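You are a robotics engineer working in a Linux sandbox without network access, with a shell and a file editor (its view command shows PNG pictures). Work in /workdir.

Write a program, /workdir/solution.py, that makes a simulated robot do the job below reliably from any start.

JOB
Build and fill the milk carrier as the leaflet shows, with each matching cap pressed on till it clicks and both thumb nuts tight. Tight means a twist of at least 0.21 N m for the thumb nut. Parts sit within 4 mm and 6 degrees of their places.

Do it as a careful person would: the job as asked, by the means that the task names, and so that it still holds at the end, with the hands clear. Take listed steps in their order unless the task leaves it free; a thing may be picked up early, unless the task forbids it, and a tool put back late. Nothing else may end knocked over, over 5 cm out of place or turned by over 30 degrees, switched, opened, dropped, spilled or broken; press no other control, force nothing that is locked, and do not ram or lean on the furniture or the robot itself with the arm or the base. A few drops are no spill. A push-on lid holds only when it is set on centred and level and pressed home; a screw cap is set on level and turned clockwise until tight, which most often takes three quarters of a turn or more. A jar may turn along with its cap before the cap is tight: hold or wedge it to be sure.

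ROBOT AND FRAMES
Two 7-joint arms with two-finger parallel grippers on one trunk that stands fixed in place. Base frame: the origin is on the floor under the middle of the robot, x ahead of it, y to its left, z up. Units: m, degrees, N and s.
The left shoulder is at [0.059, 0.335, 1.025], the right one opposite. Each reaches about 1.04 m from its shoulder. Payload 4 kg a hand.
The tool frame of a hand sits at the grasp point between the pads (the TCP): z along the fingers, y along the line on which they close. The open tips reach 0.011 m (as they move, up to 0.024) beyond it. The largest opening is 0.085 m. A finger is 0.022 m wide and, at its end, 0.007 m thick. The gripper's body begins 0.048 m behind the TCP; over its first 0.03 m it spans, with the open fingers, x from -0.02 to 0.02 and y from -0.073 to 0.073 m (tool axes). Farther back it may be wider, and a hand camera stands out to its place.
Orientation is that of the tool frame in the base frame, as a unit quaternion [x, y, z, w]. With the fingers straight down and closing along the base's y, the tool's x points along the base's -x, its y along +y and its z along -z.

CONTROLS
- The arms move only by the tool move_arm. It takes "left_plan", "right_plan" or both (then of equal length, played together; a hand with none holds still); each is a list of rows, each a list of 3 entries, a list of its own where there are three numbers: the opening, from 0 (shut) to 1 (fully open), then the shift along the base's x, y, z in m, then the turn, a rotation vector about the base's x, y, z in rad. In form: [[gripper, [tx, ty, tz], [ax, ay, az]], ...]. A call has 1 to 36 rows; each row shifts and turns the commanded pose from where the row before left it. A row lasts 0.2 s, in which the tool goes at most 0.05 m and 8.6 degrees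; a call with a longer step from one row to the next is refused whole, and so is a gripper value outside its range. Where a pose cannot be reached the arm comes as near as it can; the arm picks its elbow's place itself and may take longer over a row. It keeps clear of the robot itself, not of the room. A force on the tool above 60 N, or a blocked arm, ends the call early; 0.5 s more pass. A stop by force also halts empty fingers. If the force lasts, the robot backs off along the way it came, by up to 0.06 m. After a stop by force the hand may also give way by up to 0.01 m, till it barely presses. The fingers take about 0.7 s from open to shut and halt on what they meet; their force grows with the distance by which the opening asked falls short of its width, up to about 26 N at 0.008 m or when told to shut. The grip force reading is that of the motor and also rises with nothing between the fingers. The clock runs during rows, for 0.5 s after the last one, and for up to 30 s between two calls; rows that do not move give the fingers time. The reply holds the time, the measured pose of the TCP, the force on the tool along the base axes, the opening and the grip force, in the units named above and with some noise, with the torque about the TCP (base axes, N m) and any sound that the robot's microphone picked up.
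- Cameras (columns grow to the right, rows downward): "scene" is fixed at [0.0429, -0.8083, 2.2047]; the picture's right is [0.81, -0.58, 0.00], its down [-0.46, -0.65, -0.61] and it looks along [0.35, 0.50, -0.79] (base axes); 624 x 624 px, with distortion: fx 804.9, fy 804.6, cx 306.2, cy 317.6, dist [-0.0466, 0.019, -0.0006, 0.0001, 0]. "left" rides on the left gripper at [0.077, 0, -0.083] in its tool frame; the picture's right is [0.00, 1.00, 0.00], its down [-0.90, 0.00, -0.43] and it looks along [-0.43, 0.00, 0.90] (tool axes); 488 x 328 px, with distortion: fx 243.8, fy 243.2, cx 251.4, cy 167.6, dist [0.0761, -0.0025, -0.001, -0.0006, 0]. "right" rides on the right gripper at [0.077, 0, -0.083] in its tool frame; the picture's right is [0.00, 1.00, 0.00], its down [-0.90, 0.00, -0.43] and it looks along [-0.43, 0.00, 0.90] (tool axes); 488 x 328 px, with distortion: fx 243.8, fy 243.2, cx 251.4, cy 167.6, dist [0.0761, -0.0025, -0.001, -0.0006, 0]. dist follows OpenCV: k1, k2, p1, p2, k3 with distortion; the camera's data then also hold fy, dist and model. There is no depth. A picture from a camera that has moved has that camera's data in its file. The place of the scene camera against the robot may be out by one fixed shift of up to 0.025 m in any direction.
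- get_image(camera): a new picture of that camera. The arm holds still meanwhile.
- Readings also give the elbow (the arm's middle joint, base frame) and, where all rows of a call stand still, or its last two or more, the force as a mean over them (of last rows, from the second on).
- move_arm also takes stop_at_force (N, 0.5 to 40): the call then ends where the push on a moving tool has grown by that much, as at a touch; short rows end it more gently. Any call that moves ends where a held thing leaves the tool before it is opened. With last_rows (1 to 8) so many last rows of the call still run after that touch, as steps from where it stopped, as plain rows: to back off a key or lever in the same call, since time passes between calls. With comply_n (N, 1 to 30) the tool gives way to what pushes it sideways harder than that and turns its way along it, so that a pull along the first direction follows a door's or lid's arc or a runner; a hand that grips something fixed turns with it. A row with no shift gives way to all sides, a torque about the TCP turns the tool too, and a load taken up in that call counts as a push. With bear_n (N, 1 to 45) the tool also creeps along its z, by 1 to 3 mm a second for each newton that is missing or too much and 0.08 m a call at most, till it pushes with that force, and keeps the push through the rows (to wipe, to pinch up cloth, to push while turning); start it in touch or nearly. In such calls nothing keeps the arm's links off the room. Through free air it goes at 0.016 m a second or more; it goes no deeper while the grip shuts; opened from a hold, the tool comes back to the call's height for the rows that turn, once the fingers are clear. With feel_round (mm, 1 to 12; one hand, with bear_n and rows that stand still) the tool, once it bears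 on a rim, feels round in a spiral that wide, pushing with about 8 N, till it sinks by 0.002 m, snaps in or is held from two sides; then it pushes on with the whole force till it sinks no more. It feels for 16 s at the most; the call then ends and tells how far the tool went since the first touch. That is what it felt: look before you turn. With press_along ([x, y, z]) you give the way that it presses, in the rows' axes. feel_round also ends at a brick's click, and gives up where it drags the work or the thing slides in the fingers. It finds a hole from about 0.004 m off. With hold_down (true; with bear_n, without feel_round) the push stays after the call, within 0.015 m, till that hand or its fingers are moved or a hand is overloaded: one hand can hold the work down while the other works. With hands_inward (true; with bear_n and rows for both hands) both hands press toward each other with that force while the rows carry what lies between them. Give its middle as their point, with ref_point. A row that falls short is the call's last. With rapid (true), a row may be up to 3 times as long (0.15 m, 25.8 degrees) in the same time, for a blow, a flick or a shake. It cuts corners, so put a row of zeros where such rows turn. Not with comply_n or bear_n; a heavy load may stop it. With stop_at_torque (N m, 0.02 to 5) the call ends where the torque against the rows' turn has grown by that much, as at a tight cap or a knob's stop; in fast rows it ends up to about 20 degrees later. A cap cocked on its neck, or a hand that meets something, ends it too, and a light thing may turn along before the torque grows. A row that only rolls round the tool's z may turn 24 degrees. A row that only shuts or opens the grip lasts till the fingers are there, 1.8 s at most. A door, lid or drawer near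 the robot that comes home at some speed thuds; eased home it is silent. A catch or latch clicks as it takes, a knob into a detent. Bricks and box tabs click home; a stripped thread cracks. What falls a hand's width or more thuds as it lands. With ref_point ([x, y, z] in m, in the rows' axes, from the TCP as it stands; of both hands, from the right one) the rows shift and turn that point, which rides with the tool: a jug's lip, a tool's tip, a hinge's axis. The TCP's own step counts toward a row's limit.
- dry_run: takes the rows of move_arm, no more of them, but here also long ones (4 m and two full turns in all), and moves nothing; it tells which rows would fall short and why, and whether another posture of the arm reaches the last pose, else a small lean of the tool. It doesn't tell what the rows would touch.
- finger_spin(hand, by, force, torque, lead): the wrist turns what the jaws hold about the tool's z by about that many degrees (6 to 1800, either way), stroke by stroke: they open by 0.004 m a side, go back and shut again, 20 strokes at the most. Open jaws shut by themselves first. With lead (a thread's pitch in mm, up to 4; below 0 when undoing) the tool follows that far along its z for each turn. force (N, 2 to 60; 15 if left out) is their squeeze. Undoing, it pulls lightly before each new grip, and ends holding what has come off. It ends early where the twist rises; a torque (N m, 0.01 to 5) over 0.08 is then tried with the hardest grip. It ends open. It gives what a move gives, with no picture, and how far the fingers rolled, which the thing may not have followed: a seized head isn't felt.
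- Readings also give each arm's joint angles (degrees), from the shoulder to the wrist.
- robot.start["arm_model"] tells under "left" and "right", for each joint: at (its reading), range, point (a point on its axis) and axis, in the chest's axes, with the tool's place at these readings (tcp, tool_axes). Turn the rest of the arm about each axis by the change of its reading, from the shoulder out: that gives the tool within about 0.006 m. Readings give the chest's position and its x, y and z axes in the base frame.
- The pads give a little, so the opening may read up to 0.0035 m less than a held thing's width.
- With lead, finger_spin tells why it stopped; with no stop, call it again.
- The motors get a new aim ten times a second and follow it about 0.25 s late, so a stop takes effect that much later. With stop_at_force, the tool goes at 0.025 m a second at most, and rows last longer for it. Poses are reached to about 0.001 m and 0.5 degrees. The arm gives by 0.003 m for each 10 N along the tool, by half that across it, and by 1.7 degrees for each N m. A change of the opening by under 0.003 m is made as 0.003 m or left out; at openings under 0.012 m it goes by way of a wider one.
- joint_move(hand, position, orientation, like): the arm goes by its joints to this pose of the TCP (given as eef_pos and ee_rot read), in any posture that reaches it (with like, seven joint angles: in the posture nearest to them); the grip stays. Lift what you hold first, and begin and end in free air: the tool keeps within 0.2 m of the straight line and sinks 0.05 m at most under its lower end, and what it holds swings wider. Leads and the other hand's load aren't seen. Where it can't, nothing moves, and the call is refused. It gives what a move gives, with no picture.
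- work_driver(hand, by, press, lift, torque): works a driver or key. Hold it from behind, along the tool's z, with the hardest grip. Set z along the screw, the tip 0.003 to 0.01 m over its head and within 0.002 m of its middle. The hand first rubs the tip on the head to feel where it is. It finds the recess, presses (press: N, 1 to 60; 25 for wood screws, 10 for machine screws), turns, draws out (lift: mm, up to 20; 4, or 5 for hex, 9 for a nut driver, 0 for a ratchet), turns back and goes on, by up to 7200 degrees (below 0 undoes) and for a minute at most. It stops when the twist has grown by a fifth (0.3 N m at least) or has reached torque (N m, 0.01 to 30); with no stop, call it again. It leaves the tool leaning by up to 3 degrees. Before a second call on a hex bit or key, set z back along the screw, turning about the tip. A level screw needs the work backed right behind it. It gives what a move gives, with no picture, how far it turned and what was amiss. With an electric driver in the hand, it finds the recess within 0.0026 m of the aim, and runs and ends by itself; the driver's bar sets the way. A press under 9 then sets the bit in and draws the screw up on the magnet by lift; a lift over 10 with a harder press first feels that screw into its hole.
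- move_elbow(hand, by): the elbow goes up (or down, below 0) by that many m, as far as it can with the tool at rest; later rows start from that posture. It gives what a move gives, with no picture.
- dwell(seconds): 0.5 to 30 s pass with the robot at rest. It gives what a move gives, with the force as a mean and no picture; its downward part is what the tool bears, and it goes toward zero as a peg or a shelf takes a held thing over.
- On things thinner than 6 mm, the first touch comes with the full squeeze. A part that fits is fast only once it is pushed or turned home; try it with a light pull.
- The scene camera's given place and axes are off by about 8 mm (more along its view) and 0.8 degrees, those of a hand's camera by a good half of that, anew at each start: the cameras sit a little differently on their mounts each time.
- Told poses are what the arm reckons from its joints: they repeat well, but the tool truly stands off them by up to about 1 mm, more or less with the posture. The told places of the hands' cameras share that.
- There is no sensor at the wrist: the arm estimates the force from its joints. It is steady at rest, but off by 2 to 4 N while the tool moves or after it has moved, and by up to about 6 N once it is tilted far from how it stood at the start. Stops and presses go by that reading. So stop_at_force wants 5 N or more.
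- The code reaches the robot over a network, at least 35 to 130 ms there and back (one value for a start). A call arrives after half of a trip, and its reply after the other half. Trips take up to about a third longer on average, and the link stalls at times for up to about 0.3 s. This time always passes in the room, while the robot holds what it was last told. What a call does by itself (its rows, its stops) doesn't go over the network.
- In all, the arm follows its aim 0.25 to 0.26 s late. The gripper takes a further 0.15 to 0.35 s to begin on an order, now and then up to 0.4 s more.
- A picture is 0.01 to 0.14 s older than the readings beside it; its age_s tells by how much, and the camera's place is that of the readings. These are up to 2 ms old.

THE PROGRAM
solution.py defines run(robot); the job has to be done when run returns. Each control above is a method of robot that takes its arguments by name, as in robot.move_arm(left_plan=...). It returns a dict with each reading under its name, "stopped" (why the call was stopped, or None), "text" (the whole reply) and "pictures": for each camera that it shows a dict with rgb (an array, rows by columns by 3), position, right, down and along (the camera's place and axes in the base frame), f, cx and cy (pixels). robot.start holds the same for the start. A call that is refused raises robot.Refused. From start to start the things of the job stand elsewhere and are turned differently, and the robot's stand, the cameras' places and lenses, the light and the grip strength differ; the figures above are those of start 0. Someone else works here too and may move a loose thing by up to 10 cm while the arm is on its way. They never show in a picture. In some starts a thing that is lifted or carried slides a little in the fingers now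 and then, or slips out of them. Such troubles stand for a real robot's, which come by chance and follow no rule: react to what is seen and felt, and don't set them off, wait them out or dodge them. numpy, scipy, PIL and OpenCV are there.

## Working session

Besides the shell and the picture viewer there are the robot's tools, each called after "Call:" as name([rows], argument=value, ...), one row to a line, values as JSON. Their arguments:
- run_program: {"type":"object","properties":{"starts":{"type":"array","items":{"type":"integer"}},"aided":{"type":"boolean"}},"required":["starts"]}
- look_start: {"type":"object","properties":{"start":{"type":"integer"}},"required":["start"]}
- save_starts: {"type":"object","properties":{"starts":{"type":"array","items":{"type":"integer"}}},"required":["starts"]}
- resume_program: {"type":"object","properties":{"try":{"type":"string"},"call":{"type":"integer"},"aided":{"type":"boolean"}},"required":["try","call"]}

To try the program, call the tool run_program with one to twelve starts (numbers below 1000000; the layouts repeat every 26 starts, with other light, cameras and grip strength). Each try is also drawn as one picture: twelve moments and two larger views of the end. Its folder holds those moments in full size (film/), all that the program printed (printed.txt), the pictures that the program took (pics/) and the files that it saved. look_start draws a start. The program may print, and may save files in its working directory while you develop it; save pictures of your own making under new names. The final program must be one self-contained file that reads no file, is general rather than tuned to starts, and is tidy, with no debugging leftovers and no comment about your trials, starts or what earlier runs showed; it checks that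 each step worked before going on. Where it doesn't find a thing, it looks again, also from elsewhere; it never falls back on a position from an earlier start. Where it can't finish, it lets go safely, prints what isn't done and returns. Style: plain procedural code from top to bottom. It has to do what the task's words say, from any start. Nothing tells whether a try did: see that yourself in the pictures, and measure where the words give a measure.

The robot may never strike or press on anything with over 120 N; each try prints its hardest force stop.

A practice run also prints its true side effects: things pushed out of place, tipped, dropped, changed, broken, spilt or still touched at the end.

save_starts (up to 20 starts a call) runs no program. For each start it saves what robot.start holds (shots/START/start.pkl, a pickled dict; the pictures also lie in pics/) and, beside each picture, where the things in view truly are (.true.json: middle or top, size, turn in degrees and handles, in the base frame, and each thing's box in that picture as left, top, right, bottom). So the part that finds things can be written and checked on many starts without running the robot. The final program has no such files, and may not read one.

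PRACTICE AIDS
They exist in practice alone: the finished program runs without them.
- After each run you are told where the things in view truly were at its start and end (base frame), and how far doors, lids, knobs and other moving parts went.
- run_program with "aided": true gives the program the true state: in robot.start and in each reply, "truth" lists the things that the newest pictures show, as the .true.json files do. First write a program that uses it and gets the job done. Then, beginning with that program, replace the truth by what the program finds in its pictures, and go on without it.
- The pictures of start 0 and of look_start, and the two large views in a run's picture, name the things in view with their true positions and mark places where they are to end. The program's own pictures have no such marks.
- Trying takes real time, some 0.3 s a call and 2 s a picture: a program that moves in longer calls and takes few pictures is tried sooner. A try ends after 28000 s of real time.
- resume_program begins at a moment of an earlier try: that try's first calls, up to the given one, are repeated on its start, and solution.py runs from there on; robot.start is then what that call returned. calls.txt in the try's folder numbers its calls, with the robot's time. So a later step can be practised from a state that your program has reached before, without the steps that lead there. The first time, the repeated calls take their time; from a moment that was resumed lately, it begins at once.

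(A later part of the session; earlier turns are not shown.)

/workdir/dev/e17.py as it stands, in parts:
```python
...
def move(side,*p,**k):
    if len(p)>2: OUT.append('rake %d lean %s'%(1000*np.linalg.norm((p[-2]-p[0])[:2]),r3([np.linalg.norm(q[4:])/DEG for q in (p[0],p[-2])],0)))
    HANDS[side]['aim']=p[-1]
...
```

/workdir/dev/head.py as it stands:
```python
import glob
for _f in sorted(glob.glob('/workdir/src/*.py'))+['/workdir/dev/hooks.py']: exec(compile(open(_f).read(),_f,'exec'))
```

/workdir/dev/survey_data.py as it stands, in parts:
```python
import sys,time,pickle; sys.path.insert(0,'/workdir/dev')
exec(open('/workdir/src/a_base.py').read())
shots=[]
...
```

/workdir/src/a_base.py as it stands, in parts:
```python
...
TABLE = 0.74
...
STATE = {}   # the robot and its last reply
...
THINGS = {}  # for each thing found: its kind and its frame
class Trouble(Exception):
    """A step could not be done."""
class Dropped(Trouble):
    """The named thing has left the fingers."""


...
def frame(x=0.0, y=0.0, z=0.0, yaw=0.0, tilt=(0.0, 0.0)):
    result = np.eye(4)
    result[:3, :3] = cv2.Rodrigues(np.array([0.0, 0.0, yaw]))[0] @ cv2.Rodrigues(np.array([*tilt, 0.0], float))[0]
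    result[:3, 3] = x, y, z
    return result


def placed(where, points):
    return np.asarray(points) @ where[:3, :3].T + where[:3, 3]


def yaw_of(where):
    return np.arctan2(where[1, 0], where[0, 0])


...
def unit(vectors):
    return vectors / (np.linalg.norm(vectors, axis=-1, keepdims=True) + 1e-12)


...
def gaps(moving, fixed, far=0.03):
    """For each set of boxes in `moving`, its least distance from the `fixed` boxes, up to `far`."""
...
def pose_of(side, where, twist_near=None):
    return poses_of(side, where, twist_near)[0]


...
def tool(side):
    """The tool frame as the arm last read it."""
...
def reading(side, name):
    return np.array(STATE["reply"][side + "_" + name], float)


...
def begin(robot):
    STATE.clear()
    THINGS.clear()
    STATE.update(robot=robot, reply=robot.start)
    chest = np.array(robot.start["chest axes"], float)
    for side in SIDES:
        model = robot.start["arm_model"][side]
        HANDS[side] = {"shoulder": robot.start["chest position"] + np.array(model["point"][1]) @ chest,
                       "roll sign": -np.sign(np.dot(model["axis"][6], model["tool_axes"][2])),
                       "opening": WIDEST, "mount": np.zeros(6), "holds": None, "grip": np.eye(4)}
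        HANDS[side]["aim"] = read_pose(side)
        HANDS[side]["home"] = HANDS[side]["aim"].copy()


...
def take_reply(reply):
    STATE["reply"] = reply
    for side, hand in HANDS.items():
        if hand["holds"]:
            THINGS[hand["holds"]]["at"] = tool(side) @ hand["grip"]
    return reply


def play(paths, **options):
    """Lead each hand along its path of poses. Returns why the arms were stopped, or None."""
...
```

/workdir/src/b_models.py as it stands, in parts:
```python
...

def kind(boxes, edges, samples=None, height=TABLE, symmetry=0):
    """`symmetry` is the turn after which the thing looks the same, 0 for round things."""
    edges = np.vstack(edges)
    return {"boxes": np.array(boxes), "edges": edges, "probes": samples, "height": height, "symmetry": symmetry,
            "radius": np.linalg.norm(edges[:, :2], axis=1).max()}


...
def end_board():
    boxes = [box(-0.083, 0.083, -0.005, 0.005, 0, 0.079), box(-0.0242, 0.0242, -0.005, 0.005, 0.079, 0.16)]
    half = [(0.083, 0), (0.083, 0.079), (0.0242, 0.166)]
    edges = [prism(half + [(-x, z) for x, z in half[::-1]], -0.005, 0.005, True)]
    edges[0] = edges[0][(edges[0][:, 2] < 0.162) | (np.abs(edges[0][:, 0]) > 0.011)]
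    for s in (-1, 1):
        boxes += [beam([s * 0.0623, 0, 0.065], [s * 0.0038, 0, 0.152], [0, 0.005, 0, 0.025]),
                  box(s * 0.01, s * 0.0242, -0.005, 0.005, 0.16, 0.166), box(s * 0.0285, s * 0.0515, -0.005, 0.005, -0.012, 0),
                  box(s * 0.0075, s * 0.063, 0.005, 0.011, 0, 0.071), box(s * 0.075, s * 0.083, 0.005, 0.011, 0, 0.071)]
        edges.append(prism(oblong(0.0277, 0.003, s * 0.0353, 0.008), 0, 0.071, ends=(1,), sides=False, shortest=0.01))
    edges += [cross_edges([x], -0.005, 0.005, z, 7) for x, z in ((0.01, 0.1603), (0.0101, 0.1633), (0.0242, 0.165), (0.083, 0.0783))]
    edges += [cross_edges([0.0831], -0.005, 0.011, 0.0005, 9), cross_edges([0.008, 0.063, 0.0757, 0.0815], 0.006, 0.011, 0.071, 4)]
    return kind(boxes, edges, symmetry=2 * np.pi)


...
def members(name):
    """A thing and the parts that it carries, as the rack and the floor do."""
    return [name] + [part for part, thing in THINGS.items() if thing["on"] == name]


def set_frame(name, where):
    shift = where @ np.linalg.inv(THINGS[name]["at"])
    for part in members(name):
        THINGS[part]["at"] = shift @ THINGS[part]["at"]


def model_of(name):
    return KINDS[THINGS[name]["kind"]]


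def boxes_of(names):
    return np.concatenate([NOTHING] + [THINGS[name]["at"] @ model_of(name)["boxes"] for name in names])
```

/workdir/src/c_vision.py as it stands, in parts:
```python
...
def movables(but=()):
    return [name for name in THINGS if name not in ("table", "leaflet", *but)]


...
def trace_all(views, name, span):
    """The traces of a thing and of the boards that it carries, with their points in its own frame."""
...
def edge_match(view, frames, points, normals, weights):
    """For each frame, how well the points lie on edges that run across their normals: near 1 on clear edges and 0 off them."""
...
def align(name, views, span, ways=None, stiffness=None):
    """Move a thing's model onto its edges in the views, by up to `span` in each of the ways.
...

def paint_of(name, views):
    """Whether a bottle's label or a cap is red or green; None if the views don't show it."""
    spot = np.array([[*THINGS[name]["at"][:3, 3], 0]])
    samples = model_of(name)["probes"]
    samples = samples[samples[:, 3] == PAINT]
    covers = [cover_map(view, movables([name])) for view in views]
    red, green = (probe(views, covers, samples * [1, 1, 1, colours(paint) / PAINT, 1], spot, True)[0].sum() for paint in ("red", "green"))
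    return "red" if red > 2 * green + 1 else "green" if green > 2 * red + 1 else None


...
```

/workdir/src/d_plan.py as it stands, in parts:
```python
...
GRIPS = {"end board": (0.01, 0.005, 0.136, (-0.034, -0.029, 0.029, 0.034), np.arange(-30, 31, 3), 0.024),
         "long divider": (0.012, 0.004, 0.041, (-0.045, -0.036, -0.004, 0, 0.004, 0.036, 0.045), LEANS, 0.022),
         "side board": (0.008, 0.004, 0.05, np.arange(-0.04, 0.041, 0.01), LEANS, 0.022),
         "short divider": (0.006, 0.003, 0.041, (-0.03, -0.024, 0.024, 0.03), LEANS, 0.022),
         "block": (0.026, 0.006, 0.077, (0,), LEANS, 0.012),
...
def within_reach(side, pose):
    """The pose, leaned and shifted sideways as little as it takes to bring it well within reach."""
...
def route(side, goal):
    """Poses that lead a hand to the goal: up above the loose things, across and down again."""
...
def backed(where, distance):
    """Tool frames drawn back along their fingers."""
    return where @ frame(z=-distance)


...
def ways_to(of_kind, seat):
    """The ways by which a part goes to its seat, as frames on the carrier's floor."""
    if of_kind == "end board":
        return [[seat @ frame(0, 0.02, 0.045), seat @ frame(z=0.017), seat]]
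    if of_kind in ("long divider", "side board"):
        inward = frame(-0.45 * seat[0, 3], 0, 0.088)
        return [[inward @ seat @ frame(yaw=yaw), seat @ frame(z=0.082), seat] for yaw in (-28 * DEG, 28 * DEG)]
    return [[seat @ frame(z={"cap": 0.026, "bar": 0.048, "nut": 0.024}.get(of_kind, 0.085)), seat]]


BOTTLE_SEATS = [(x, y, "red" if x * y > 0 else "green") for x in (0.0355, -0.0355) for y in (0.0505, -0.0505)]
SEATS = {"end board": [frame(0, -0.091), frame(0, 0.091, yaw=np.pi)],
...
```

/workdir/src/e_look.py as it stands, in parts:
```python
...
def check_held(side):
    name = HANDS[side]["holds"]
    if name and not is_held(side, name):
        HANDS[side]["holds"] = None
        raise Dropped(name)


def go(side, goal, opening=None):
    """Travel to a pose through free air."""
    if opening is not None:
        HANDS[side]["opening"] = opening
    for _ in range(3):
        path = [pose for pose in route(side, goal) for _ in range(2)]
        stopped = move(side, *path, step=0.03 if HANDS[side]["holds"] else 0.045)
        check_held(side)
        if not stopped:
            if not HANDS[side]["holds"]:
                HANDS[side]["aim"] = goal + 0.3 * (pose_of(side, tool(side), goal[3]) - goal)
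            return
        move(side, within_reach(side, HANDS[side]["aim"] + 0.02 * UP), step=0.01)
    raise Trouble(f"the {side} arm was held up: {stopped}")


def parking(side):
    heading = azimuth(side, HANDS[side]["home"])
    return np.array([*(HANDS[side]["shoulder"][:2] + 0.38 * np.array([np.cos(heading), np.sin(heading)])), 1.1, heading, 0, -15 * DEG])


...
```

```bash
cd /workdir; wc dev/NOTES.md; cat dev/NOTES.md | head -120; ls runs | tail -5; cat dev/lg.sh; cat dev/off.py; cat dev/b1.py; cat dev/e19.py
```

```text
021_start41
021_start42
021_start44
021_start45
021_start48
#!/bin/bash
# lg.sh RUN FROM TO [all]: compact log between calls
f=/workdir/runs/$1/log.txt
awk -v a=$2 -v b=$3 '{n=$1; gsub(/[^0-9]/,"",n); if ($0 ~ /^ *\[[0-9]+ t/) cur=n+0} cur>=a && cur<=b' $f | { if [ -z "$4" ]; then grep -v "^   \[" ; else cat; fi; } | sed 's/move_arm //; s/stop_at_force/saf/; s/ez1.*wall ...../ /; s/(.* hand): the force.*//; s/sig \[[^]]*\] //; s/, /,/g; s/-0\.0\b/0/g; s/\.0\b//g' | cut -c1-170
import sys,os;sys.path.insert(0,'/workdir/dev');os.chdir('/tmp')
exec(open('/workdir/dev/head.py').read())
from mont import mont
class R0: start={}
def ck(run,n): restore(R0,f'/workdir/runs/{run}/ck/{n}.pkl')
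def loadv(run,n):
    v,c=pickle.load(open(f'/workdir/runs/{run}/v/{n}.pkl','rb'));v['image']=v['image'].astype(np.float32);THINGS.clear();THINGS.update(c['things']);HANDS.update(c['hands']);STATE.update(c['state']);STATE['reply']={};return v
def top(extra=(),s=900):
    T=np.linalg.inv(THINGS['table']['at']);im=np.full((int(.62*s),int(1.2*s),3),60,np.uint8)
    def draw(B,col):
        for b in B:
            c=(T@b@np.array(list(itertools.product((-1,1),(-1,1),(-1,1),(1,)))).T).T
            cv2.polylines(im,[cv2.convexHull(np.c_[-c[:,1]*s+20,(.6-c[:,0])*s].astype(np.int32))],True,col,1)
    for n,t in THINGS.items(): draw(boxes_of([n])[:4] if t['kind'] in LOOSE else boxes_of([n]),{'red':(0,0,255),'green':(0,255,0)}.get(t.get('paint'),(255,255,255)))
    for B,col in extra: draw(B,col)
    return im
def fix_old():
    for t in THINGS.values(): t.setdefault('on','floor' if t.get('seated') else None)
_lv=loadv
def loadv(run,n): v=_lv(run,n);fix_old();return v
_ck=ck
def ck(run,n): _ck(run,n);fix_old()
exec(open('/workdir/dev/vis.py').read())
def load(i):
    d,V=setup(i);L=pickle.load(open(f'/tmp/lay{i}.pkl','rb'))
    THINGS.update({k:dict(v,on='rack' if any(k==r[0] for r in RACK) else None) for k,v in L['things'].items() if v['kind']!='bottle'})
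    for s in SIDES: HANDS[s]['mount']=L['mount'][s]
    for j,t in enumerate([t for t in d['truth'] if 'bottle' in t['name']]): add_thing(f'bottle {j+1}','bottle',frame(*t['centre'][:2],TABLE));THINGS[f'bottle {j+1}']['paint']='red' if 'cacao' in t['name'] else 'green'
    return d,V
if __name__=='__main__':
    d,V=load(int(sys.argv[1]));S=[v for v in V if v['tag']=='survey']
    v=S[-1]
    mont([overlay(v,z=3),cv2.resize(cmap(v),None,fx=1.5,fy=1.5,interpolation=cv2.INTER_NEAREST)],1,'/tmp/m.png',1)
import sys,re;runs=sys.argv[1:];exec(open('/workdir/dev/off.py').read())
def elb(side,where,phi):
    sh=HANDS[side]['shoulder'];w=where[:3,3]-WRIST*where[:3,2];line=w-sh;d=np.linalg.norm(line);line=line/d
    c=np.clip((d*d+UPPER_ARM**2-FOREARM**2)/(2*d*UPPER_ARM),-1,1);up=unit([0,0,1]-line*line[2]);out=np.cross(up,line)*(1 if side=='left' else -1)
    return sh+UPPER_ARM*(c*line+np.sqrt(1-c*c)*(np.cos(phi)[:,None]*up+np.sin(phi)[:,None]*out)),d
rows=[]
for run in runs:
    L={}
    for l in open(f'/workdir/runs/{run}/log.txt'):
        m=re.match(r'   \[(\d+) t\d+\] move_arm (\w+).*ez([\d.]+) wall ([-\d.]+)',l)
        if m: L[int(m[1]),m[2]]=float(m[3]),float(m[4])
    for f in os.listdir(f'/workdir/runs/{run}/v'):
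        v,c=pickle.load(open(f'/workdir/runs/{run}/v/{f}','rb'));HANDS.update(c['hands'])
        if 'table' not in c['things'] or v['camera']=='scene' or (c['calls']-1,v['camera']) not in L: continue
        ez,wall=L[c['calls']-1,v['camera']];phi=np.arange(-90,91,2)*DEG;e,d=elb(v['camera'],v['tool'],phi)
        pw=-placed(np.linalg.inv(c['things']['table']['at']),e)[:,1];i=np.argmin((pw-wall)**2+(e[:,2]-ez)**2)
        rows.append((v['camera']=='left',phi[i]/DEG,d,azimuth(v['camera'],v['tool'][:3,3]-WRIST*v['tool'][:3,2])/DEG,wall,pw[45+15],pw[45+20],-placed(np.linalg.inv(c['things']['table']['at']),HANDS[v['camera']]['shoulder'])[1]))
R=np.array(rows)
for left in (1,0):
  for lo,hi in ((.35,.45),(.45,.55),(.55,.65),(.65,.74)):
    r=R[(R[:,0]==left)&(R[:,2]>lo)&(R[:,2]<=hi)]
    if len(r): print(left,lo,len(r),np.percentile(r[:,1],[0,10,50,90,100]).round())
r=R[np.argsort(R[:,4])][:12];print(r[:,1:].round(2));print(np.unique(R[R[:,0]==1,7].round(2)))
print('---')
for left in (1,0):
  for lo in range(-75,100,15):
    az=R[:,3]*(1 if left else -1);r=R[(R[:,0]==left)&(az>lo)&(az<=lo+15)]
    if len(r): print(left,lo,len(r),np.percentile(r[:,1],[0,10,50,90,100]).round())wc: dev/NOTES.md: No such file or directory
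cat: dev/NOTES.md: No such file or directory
```

```bash
cd /workdir; ls; grep -n "upper arm\|blocked" runs/021_start41/log.txt | cut -c1-220 | head; grep -n "CHECKPOINT" runs/021_start41/log.txt | head -4; cat dev/slid.py; for r in 26 27 28 32 38 41 42 44 45 48; do echo == $r; python3 dev/slid.py 021_start$r 2>&1 | head -12 | cut -c1-150; done
```

```text
dev
pics
runs
shots
solution.py
src
start0
389:   [294 t558] move_arm left 25 {} pos[225.2, 720.0, 951.9] F[-2.8, 0.4, 0.4] op53.9 j7 8.1 ez1.39 wall 0.05 stopped in row 25 (left hand): the arm was blocked (upper arm on something  {'the left upper arm leant on so
390:   [295 t558] move_arm left 2 {} pos[224.3, 720.2, 971.9] F[-1.5, -3.4, -0.4] op53.9 j7 9.9 ez1.40 wall 0.06  {'the left upper arm leant on something, up to 11 N': '', 'stops so far': 1}
391:   [296 t560] move_arm left 2 {} pos[226.8, 727.0, 943.4] F[-1.4, -1.2, 1.0] op53.9 j7 10.2 ez1.39 wall 0.06 stopped in row 2 (left hand): the arm was blocked (upper arm on something o {'the left upper arm leant on s
393:   [298 t562] move_arm left 2 {} pos[229.8, 724.1, 933.5] F[-1.8, -0.5, 2.3] op53.9 j7 11.3 ez1.39 wall 0.05  {'the left upper arm leant on something, up to 5 N': '', 'hardest press of base, trunk or arm so far': '62
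394:   [300 t566] move_arm left 9 {} pos[228.9, 721.6, 862.7] F[-1.3, 0.8, 4.2] op53.9 j7 1.6 ez1.38 wall 0.06 stopped in row 9 (left hand): the arm was blocked (upper arm on something o {'the left upper arm leant on som
396:   [302 t570] move_arm left 3 {} pos[228.4, 729.5, 850.4] F[-1.9, -0.2, 0.9] op53.9 j7 5.8 ez1.38 wall 0.06 stopped in row 3 (left hand): the arm was blocked (upper arm on something o {'the left upper arm leant on so
398:   [304 t572] move_arm left 3 {} pos[230.4, 733.2, 826.1] F[-2.5, -0.3, 0.9] op53.9 j7 8.8 ez1.37 wall 0.06 stopped in row 3 (left hand): the arm was blocked (upper arm on something o {'the left upper arm leant on so
425:<run_path>.Trouble: the left arm was held up: stopped in row 3 (left hand): the arm was blocked (upper arm on something outside); the commanded pose is now the measured one
25:[27 t68 p12] CHECKPOINT 27 survey
40:[40 t92 p15] CHECKPOINT 40 aside
41:[41 t96 p15] CHECKPOINT 41 room
72:[64 t133 p19] CHECKPOINT 64 seated end board
# slid.py RUN... : true offset of held things from the model (tool-ish axes: along camera side, closing, up), per view
import sys;args=sys.argv[1:];exec(open('/workdir/dev/off.py').read())
KEY={'end board':'end b','side board':'side b','long divider':'long','short divider':'short','block':'block','bottle':'bottle','bar':'bar','nut':'nut','cap':'cap','floor':'floor'}
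CEN={'end board':[0,0.003,0.077],'side board':[0,0,0.035],'long divider':[0,0,0.03],'short divider':[0,0,0.03],'block':[0,0,0.052],'bottle':[0,0,0.07],'bar':[0,0,0.008],'nut':[0,0,0.008],'cap':[0,0,0.0075]}
def true_off(name,v):
    k=THINGS[name]['kind'];c=placed(THINGS[name]['at'],CEN[k])
    ts=[t for t in STATE.get('truth',[]) if KEY[k] in t['name']]
    if not ts: return None
    t=min(ts,key=lambda t:np.linalg.norm(t['centre']-c));d=t['centre']-c
    if np.linalg.norm(d)>0.04: return None
    y=v['tool'][:3,1];x=np.cross([0,0,1],y)*np.sign(np.cross([0,0,1],y)@v['tool'][:3,0])
    return np.array([d@x,d@y,d[2]])*1000,t['tilt']
def held_views(run):
    ns=sorted(int(f[:-4]) for f in os.listdir(f'/workdir/runs/{run}/v'))
    for n in ns:
        v=loadv(run,n)
        if v['camera'] in SIDES and HANDS[v['camera']]['holds']: yield n,v,HANDS[v['camera']]['holds']
if __name__=='__main__':
  for run in args:
    out=[];last=None;g0=None
    for n,v,name in held_views(run):
        s=v['camera']
        if last!=(name,n-1): g0=HANDS[s]['grip'].copy()
        last=(name,n)
        THINGS[name]['at']=v['tool']@g0;o=true_off(name,v)
        if o is not None: out.append(f"{n}:{name[:5]} {r3(o[0],0)}{' T'+str(o[1]) if o[1] else ''}".replace('.0','').replace('-0,','0,').replace('-0]',' 0]').replace(', ',','))
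    print(run,'; '.join(out))
== 26
021_start26 22:nut 2 [0,0,0] T1; 32:end b [0,-1, 0]; 33:end b [0,0,0]; 36:end b [-1,0,-3] T1; 37:end b [-1,0,-3] T1; 41:long  [-1,0,-12]; 42:long  [0,
== 27
021_start27 18:block [-1,0,0]; 26:nut 2 [0,-1, 0]; 36:end b [-1,-1,0]; 37:end b [0,-1, 0]; 40:end b [-5,0,-6] T4; 41:end b [-5,0,-6] T4; 45:long  [0,-
== 28
021_start28 22:nut 2 [0,0, 0] T1; 32:end b [0,-1,0]; 33:end b [-1,0, 0]; 36:end b [1,-1,0]; 37:end b [0,0,0]; 41:long  [0,0, 0]; 42:long  [0,0,0]; 46:
== 32
021_start32 18:block [-1,0,1]; 30:nut 1 [0,0,1] T1; 40:end b [0,0,0]; 41:end b [0,0, 0]; 44:end b [-1,0,0]; 45:end b [-1,1,0]; 49:long  [0,0, 0]; 50:l
== 38
021_start38 14:end b [0,0, 0]; 15:end b [0,0, 0]; 18:end b [0,0, 0]; 19:end b [0,-1, 0]; 23:long  [0,0,0]; 24:long  [1,1,0]; 28:side  [0,1,1]; 29:side
== 41
021_start41 14:bottl [-1,1,0]; 17:end b [0,0, 0]; 18:end b [0,0, 0]; 21:end b [0,0,1]; 22:end b [0,-1,0]; 26:long  [0,0, 0]; 27:long  [0,0, 0]; 31:sid
== 42
021_start42 18:block [0,0, 0]; 28:end b [-5,0,-4] T5; 29:end b [-4,-1,-4]; 32:end b [0,0,0]; 33:end b [0,1, 0]
== 44
021_start44 17:bottl [0,0,0]; 31:end b [0,0, 0]; 32:end b [0,-1, 0]; 35:end b [0,0, 0]; 36:end b [0,0, 0]; 40:long  [1,0,0]; 41:long  [1,-1,1]; 45:sid
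== 45
021_start45 18:end b [0,0,-1]; 19:end b [-1,1,-1]; 22:end b [-1,0,0]; 23:end b [-1,1,0]; 27:long  [-1,0,0]; 28:long  [-1,0,0]; 32:side  [-1,1,-1]; 33:
== 48
021_start48 30:end b [-1,0, 0]; 31:end b [-1,0, 0]; 34:end b [-1,0, 0]; 35:end b [0,0,1]; 39:long  [1,-1, 0] T1; 40:long  [0,0,0] T1; 44:side  [0,-1,-
```

```bash
cd /workdir; sed -n 370,392p runs/021_start41/log.txt | cut -c1-200; for r in 26 27 42 28 38 41 44 45 48 32; do echo == $r; python3 dev/slid.py 021_start$r 2>&1 | tr ';' '\n' | grep -E "[-\[,] ?([3-9]|[0-9][0-9])[],]|T[3-9]" | tr '\n' ';' | cut -c1-700; echo; done
```

```text
In -45 layouts left arm reaches floor only at full stretch (paths between must be reach-checked).
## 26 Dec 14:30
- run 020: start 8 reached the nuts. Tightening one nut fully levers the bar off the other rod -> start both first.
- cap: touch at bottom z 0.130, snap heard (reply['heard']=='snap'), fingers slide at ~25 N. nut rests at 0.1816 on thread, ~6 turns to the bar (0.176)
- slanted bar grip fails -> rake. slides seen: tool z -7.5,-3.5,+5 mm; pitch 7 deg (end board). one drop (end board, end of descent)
[281 t526 p66] took True
   [282 t534] move_arm left 32 {} pos[625.0, 382.2, 989.8] F[-2.4, 1.0, -2.3] op32.5 j7 -4.8 ez1.37 wall 0.22  
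[283 t534 p67] align floor [67] 0.003 share 0.83 sig [0.04, 0.04, 0.07] d [0.3, -0.2, 0.0] rot[0.0, 0.0, 0.1]
   [284 t536] move_arm left 1 {'stop_at_force': 8} pos[626.5, 381.9, 989.8] F[-2.4, -0.3, -2.6] op32.5 j7 -4.6 ez1.36 wall 0.22  
   [285 t537] move_arm left 1 {'stop_at_force': 8} pos[626.6, 382.0, 988.5] F[-1.7, -0.8, -2.6] op32.5 j7 -4.7 ez1.36 wall 0.22  
   [286 t537] move_arm left 1 {'stop_at_force': 8} pos[625.8, 383.1, 989.5] F[-1.8, 0.0, -3.3] op32.5 j7 -4.5 ez1.36 wall 0.22  
   [287 t538] move_arm left 1 {'stop_at_force': 8} pos[627.1, 382.4, 988.4] F[-1.6, -0.1, -3.4] op32.5 j7 -4.6 ez1.36 wall 0.22  
[287 t538 p67] steered [0.5, -0.1, -0.2] rot[-0.1, 0.3, 0.1]
   [288 t543] move_arm left 23 {'stop_at_force': 8} pos[627.0, 382.8, 904.7] F[-3.3, 0.9, 1.5] op32.5 j7 -9.8 ez1.35 wall 0.24  
[288 t543 p67] part [0.8, 0.6, 1.1] rot[0.0, 0.1, -0.0]
   [289 t544] move_arm left 5 {'stop_at_force': 10} pos[626.3, 382.8, 904.9] F[-1.7, -0.1, -1.9] op32.5 j7 -9.6 ez1.35 wall 0.24 stopped in row 4 (left hand): the force on the tool changed by as much 
[289 t544 p67] part [-0.6, 0.6, 1.2] rot[0.0, 0.4, 0.1]
   [290 t546] move_arm left 2 {} pos[627.3, 382.8, 904.8] F[-1.8, -0.8, -0.3] op46.7 j7 -9.5 ez1.35 wall 0.24  
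   [291 t547] move_arm left 5 {} pos[610.6, 387.3, 941.0] F[0.0, -1.2, 0.4] op46.7 j7 -6.0 ez1.36 wall 0.22  
[292 t547 p68] align floor [68] 0.003 share 0.79 sig [0.04, 0.03, 0.07] d [-0.3, -0.2, 0.0] rot[0.0, 0.0, 0.1]
[292 t547 p68] align bottle 1 [68] 0.003 share 1.00 sig [0.08, 0.08] d [-0.4, 0.4, -0.0] rot[0.0, 0.0, -0.0]
[293 t549 p68] CHECKPOINT 293 seated bottle
[293 t549 p68] SEAT cap [0.0, 0.0, 128.0] rot[0.0, 0.0, 0.0]
[293 t549 p68] TAKE cap 3 left 16.6 grip [-1.7, -1.0, 26.3] rot[-172.5, -46.2, -7.5] to [634.4, 379.9, 884.0] rot[0.0, 0.0, -30.4]
   [294 t558] move_arm left 25 {} pos[225.2, 720.0, 951.9] F[-2.8, 0.4, 0.4] op53.9 j7 8.1 ez1.39 wall 0.05 stopped in row 25 (left hand): the arm was blocked (upper arm on something  {'the left upper
   [295 t558] move_arm left 2 {} pos[224.3, 720.2, 971.9] F[-1.5, -3.4, -0.4] op53.9 j7 9.9 ez1.40 wall 0.06  {'the left upper arm leant on something, up to 11 N': '', 'stops so far': 1}
   [296 t560] move_arm left 2 {} pos[226.8, 727.0, 943.4] F[-1.4, -1.2, 1.0] op53.9 j7 10.2 ez1.39 wall 0.06 stopped in row 2 (left hand): the arm was blocked (upper arm on something o {'the left uppe
   [297 t561] move_arm left 2 {} pos[226.9, 726.4, 964.0] F[0.0, 1.2, 0.5] op53.9 j7 11.9 ez1.40 wall 0.07  {'hardest press of base, trunk or arm so far': '62 N', 'stops so far': 2}
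== 26
 36:end b [-1,0,-3] T1; 37:end b [-1,0,-3] T1; 41:long  [-1,0,-12]; 42:long  [0,0,-12]; 43:long  [-1,-1,-17] T2;

== 27
 40:end b [-5,0,-6] T4; 41:end b [-5,0,-6] T4; 55:side  [-1,0,-6]; 56:side  [-1,0,-6]; 77:bottl [0,0,-7];

== 42
 28:end b [-5,0,-4] T5; 29:end b [-4,-1,-4];

== 28

== 38

== 41

== 44

== 45

== 48
 44:side  [0,-1,-6]; 45:side  [-1,0,-6];

== 32
```

```bash
cd /workdir; cp -r src /tmp/src_021; mkdir -p bak; cp -r src bak/src_021; python3 - <<'EOF'
import re
def sub(path, old, new, count=1):
    s=open(path).read()
    assert s.count(old)>=1, (path, old[:60])
    assert count!=1 or s.count(old)==1, ('many', path, old[:60])
    open(path,'w').write(s.replace(old,new))

# ---- a_base
A='src/a_base.py'
sub(A,'''    """The named thing has left the fingers."""''','''    """A thing has left the fingers; the arguments are its name and the hand."""''')
sub(A,'''    STATE.update(robot=robot, reply=robot.start)''','''    STATE.update(robot=robot, reply=robot.start, clicks=0)''')
sub(A,'''    STATE["reply"] = reply
''','''    STATE["reply"] = reply
    STATE["clicks"] += "snap" in str(reply.get("heard"))
''')

# ---- b_models
B='src/b_models.py'
sub(B,'''def kind(boxes, edges, samples=None, height=TABLE, symmetry=0):
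    """`symmetry` is the turn after which the thing looks the same, 0 for round things."""''','''def kind(boxes, edges, samples=None, height=TABLE, symmetry=0):
    """`height` is that of its frame on the table, `symmetry` the turn after which it looks the same, 0 for round things."""''')
sub(B,'''    return kind(boxes, edges, symmetry=2 * np.pi)''','''    return kind(boxes, edges, height=TABLE + 0.012, symmetry=2 * np.pi)''')

# ---- c_vision
C='src/c_vision.py'
sub(C,'''def paint_of(name, views):''','''def search_edges(name, views, radius, turn, heights):
    """Look for a known thing around its last place by its edges alone, at these heights. Returns whether it was found."""
    start, model, tried = THINGS[name]["at"], model_of(name), []
    grid = np.mgrid[-radius:radius:0.002, -radius:radius:0.002].reshape(2, -1).T
    grid = np.array([frame(x, y) for x, y in grid if np.hypot(x, y) < radius])
    for height in heights:
        level = frame(*start[:2, 3], height, yaw_of(start))
        set_frame(name, level)
        traces = trace_all(views, name, 0.001)
        few = slice(None, None, 1 + sum(len(seen["points"]) for seen in traces) // 240)
        for yaw in np.arange(-turn, turn, 0.003 / model["radius"]) if model["symmetry"] else [0]:
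            frames = grid @ level @ frame(yaw=yaw)
            weights = [np.ones(len(seen["points"][few])) for seen in traces]
            merit = sum(edge_match(seen["view"], frames, seen["points"][few], seen["normal"][few], weight) * weight.sum()
                        for seen, weight in zip(traces, weights)) / (sum(map(len, weights)) + 20)
            tried.append((np.max(merit), frames[np.argmax(merit)]))
    best, most, others = start, 0.5, boxes_of(movables(members(name)))
    for _, where in sorted(tried, key=lambda trial: -trial[0])[:8]:
        set_frame(name, where)
        share = align(name, views, 0.003)[0]
        if share > most and gaps(boxes_of([name])[None], others[np.linalg.norm(others[:, :3, :3], axis=1).prod(1) < 2e-4])[0] > -0.004:
            best, most = THINGS[name]["at"], share
    set_frame(name, best)
    return best is not start


def paint_of(name, views):''')
EOF
```

```text
(no output)
```

```bash
cd /workdir; cat > /tmp/ed.py <<'EOF'
def sub(path, old, new):
    s=open(path).read()
    assert s.count(old)==1, (s.count(old), path, old[:70])
    open(path,'w').write(s.replace(old,new))
def between(path, first, last, new):
    """replace from the start of `first` up to (not including) `last`; last None = end of file"""
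    s=open(path).read()
    assert s.count(first)==1, (s.count(first), first)
    i=s.index(first); j=len(s) if last is None else s.index(last,i)
    open(path,'w').write(s[:i]+new+s[j:])
A,B,C,D,E,F,G=['/workdir/src/'+n+'.py' for n in 'a_base b_models c_vision d_plan e_look f_handle g_build'.split()]
EOF
cp /tmp/ed.py dev/ed.py
python3 - <<'EOF'
exec(open('/workdir/dev/ed.py').read())
sub(C,'''    best, most, others = start, 0.5, boxes_of(movables(members(name)))
''','''    best, most = start, 0.5
    twins = boxes_of([each for each in THINGS if each != name and model_of(each) is model])
''')
sub(C,'''gaps(boxes_of([name])[None], others[np.linalg.norm(others[:, :3, :3], axis=1).prod(1) < 2e-4])[0] > -0.004:''','''gaps(boxes_of([name])[None], twins)[0] > -0.002:''')

# ---- d_plan
sub(D,'"long divider": (0.012, 0.004, 0.041,','"long divider": (0.012, 0.004, 0.03,')
sub(D,'"side board": (0.008, 0.004, 0.05,','"side board": (0.008, 0.004, 0.04,')
sub(D,'"short divider": (0.006, 0.003, 0.041,','"short divider": (0.006, 0.003, 0.03,')
between(D,'''    if of_kind == "end board":
        return [[seat''','''BOTTLE_SEATS =''','''    if of_kind == "end board":
        return [[seat @ frame(0, 0.02, 0.055), seat @ frame(z=0.028), seat]]
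    if of_kind in ("long divider", "side board"):
        inward = frame(-0.45 * seat[0, 3], 0, 0.1)
        return [[inward @ seat @ frame(yaw=yaw), seat @ frame(z=0.094), seat] for yaw in (-28 * DEG, 28 * DEG)]
    return [[seat @ frame(z={"cap": 0.055, "bar": 0.05, "nut": 0.028}.get(of_kind, 0.094)), seat]]


''')

# ---- e_look
sub(E,'''        raise Dropped(name)
''','''        raise Dropped(name, side)
''')
between(E,'def go(side, goal','def parking','''def elbow_room(side):
    return -placed(np.linalg.inv(STATE["wall"]), reading(side, "elbow"))[1]


def mind_elbow(side):
    """Raise an elbow that has swung out toward the wall."""
    shoulder = HANDS[side]["shoulder"]
    sideways = unit(np.cross([0, 0, 1], backed(tool(side), WRIST)[:3, 3] - shoulder))
    if elbow_room(side) < 0.12 and (reading(side, "elbow") - shoulder) @ sideways * (sideways @ STATE["wall"][:3, 1]) > 0.02:
        take_reply(STATE["robot"].move_elbow(hand=side, by=0.1))


def follow(side, corners):
    """Go through the corners, in shorter stretches the nearer the elbow is to the wall. Returns why the arm was stopped, or None."""
    hand, stopped = HANDS[side], None
    path = between([hand["aim"], *np.repeat(corners, 2, axis=0)], 0.03 if hand["holds"] else 0.045)
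    while len(path) and not stopped:
        count = int(np.clip((elbow_room(side) - 0.07) / 0.025, 2, 36)) if elbow_room(side) < 0.3 or side == "left" else 36
        stopped, path = play({side: np.vstack([hand["aim"], path[:count]])}), path[count:]
        check_held(side)
        mind_elbow(side)
    return stopped


def go(side, goal, opening=None):
    """Travel to a pose through free air."""
    if opening is not None:
        HANDS[side]["opening"] = opening
    for _ in range(3):
        stopped = follow(side, route(side, goal))
        if not stopped:
            if not HANDS[side]["holds"]:
                HANDS[side]["aim"] = goal + 0.3 * (pose_of(side, tool(side), goal[3]) - goal)
            return
        move(side, within_reach(side, HANDS[side]["aim"] + 0.02 * UP), step=0.01)
    raise Trouble(f"the {side} arm was held up: {stopped}")


''')
EOF
grep -n "wall [0-9.]*" -o -h runs/021_start4[458]/log.txt | awk '{print $2}' | sort -n | awk '{a[NR]=$1} END {print a[1],a[int(NR*.02)],a[int(NR*.1)],a[int(NR*.5)],a[NR]}'; for r in 26 27 28 32 38 41 42 44 45 48; do grep "move_arm left" runs/021_start$r/log.txt | grep -o "wall [-0-9.]*" | awk '{print $2}' | sort -n | awk -v r=$r '{a[NR]=$1} END {print r, NR, a[1],a[int(NR*.05)+1],a[int(NR*.5)+1],a[NR]}'; done; grep -n "move_elbow" -r runs/*/calls.txt | head -3; grep -rn "move_elbow" runs/*/printed.txt | head -3
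```

```text
0.10 0.15 0.28 0.60 0.96
26 142 0.22 0.25 0.38 0.50
27 209 0.14 0.15 0.29 0.49
28 176 0.08 0.13 0.27 0.40
32 205 0.11 0.15 0.30 0.43
38 0    
41 212 0.05 0.07 0.29 0.60
42 50 0.14 0.14 0.27 0.43
44 204 0.10 0.14 0.29 0.40
45 0    
48 0    
```

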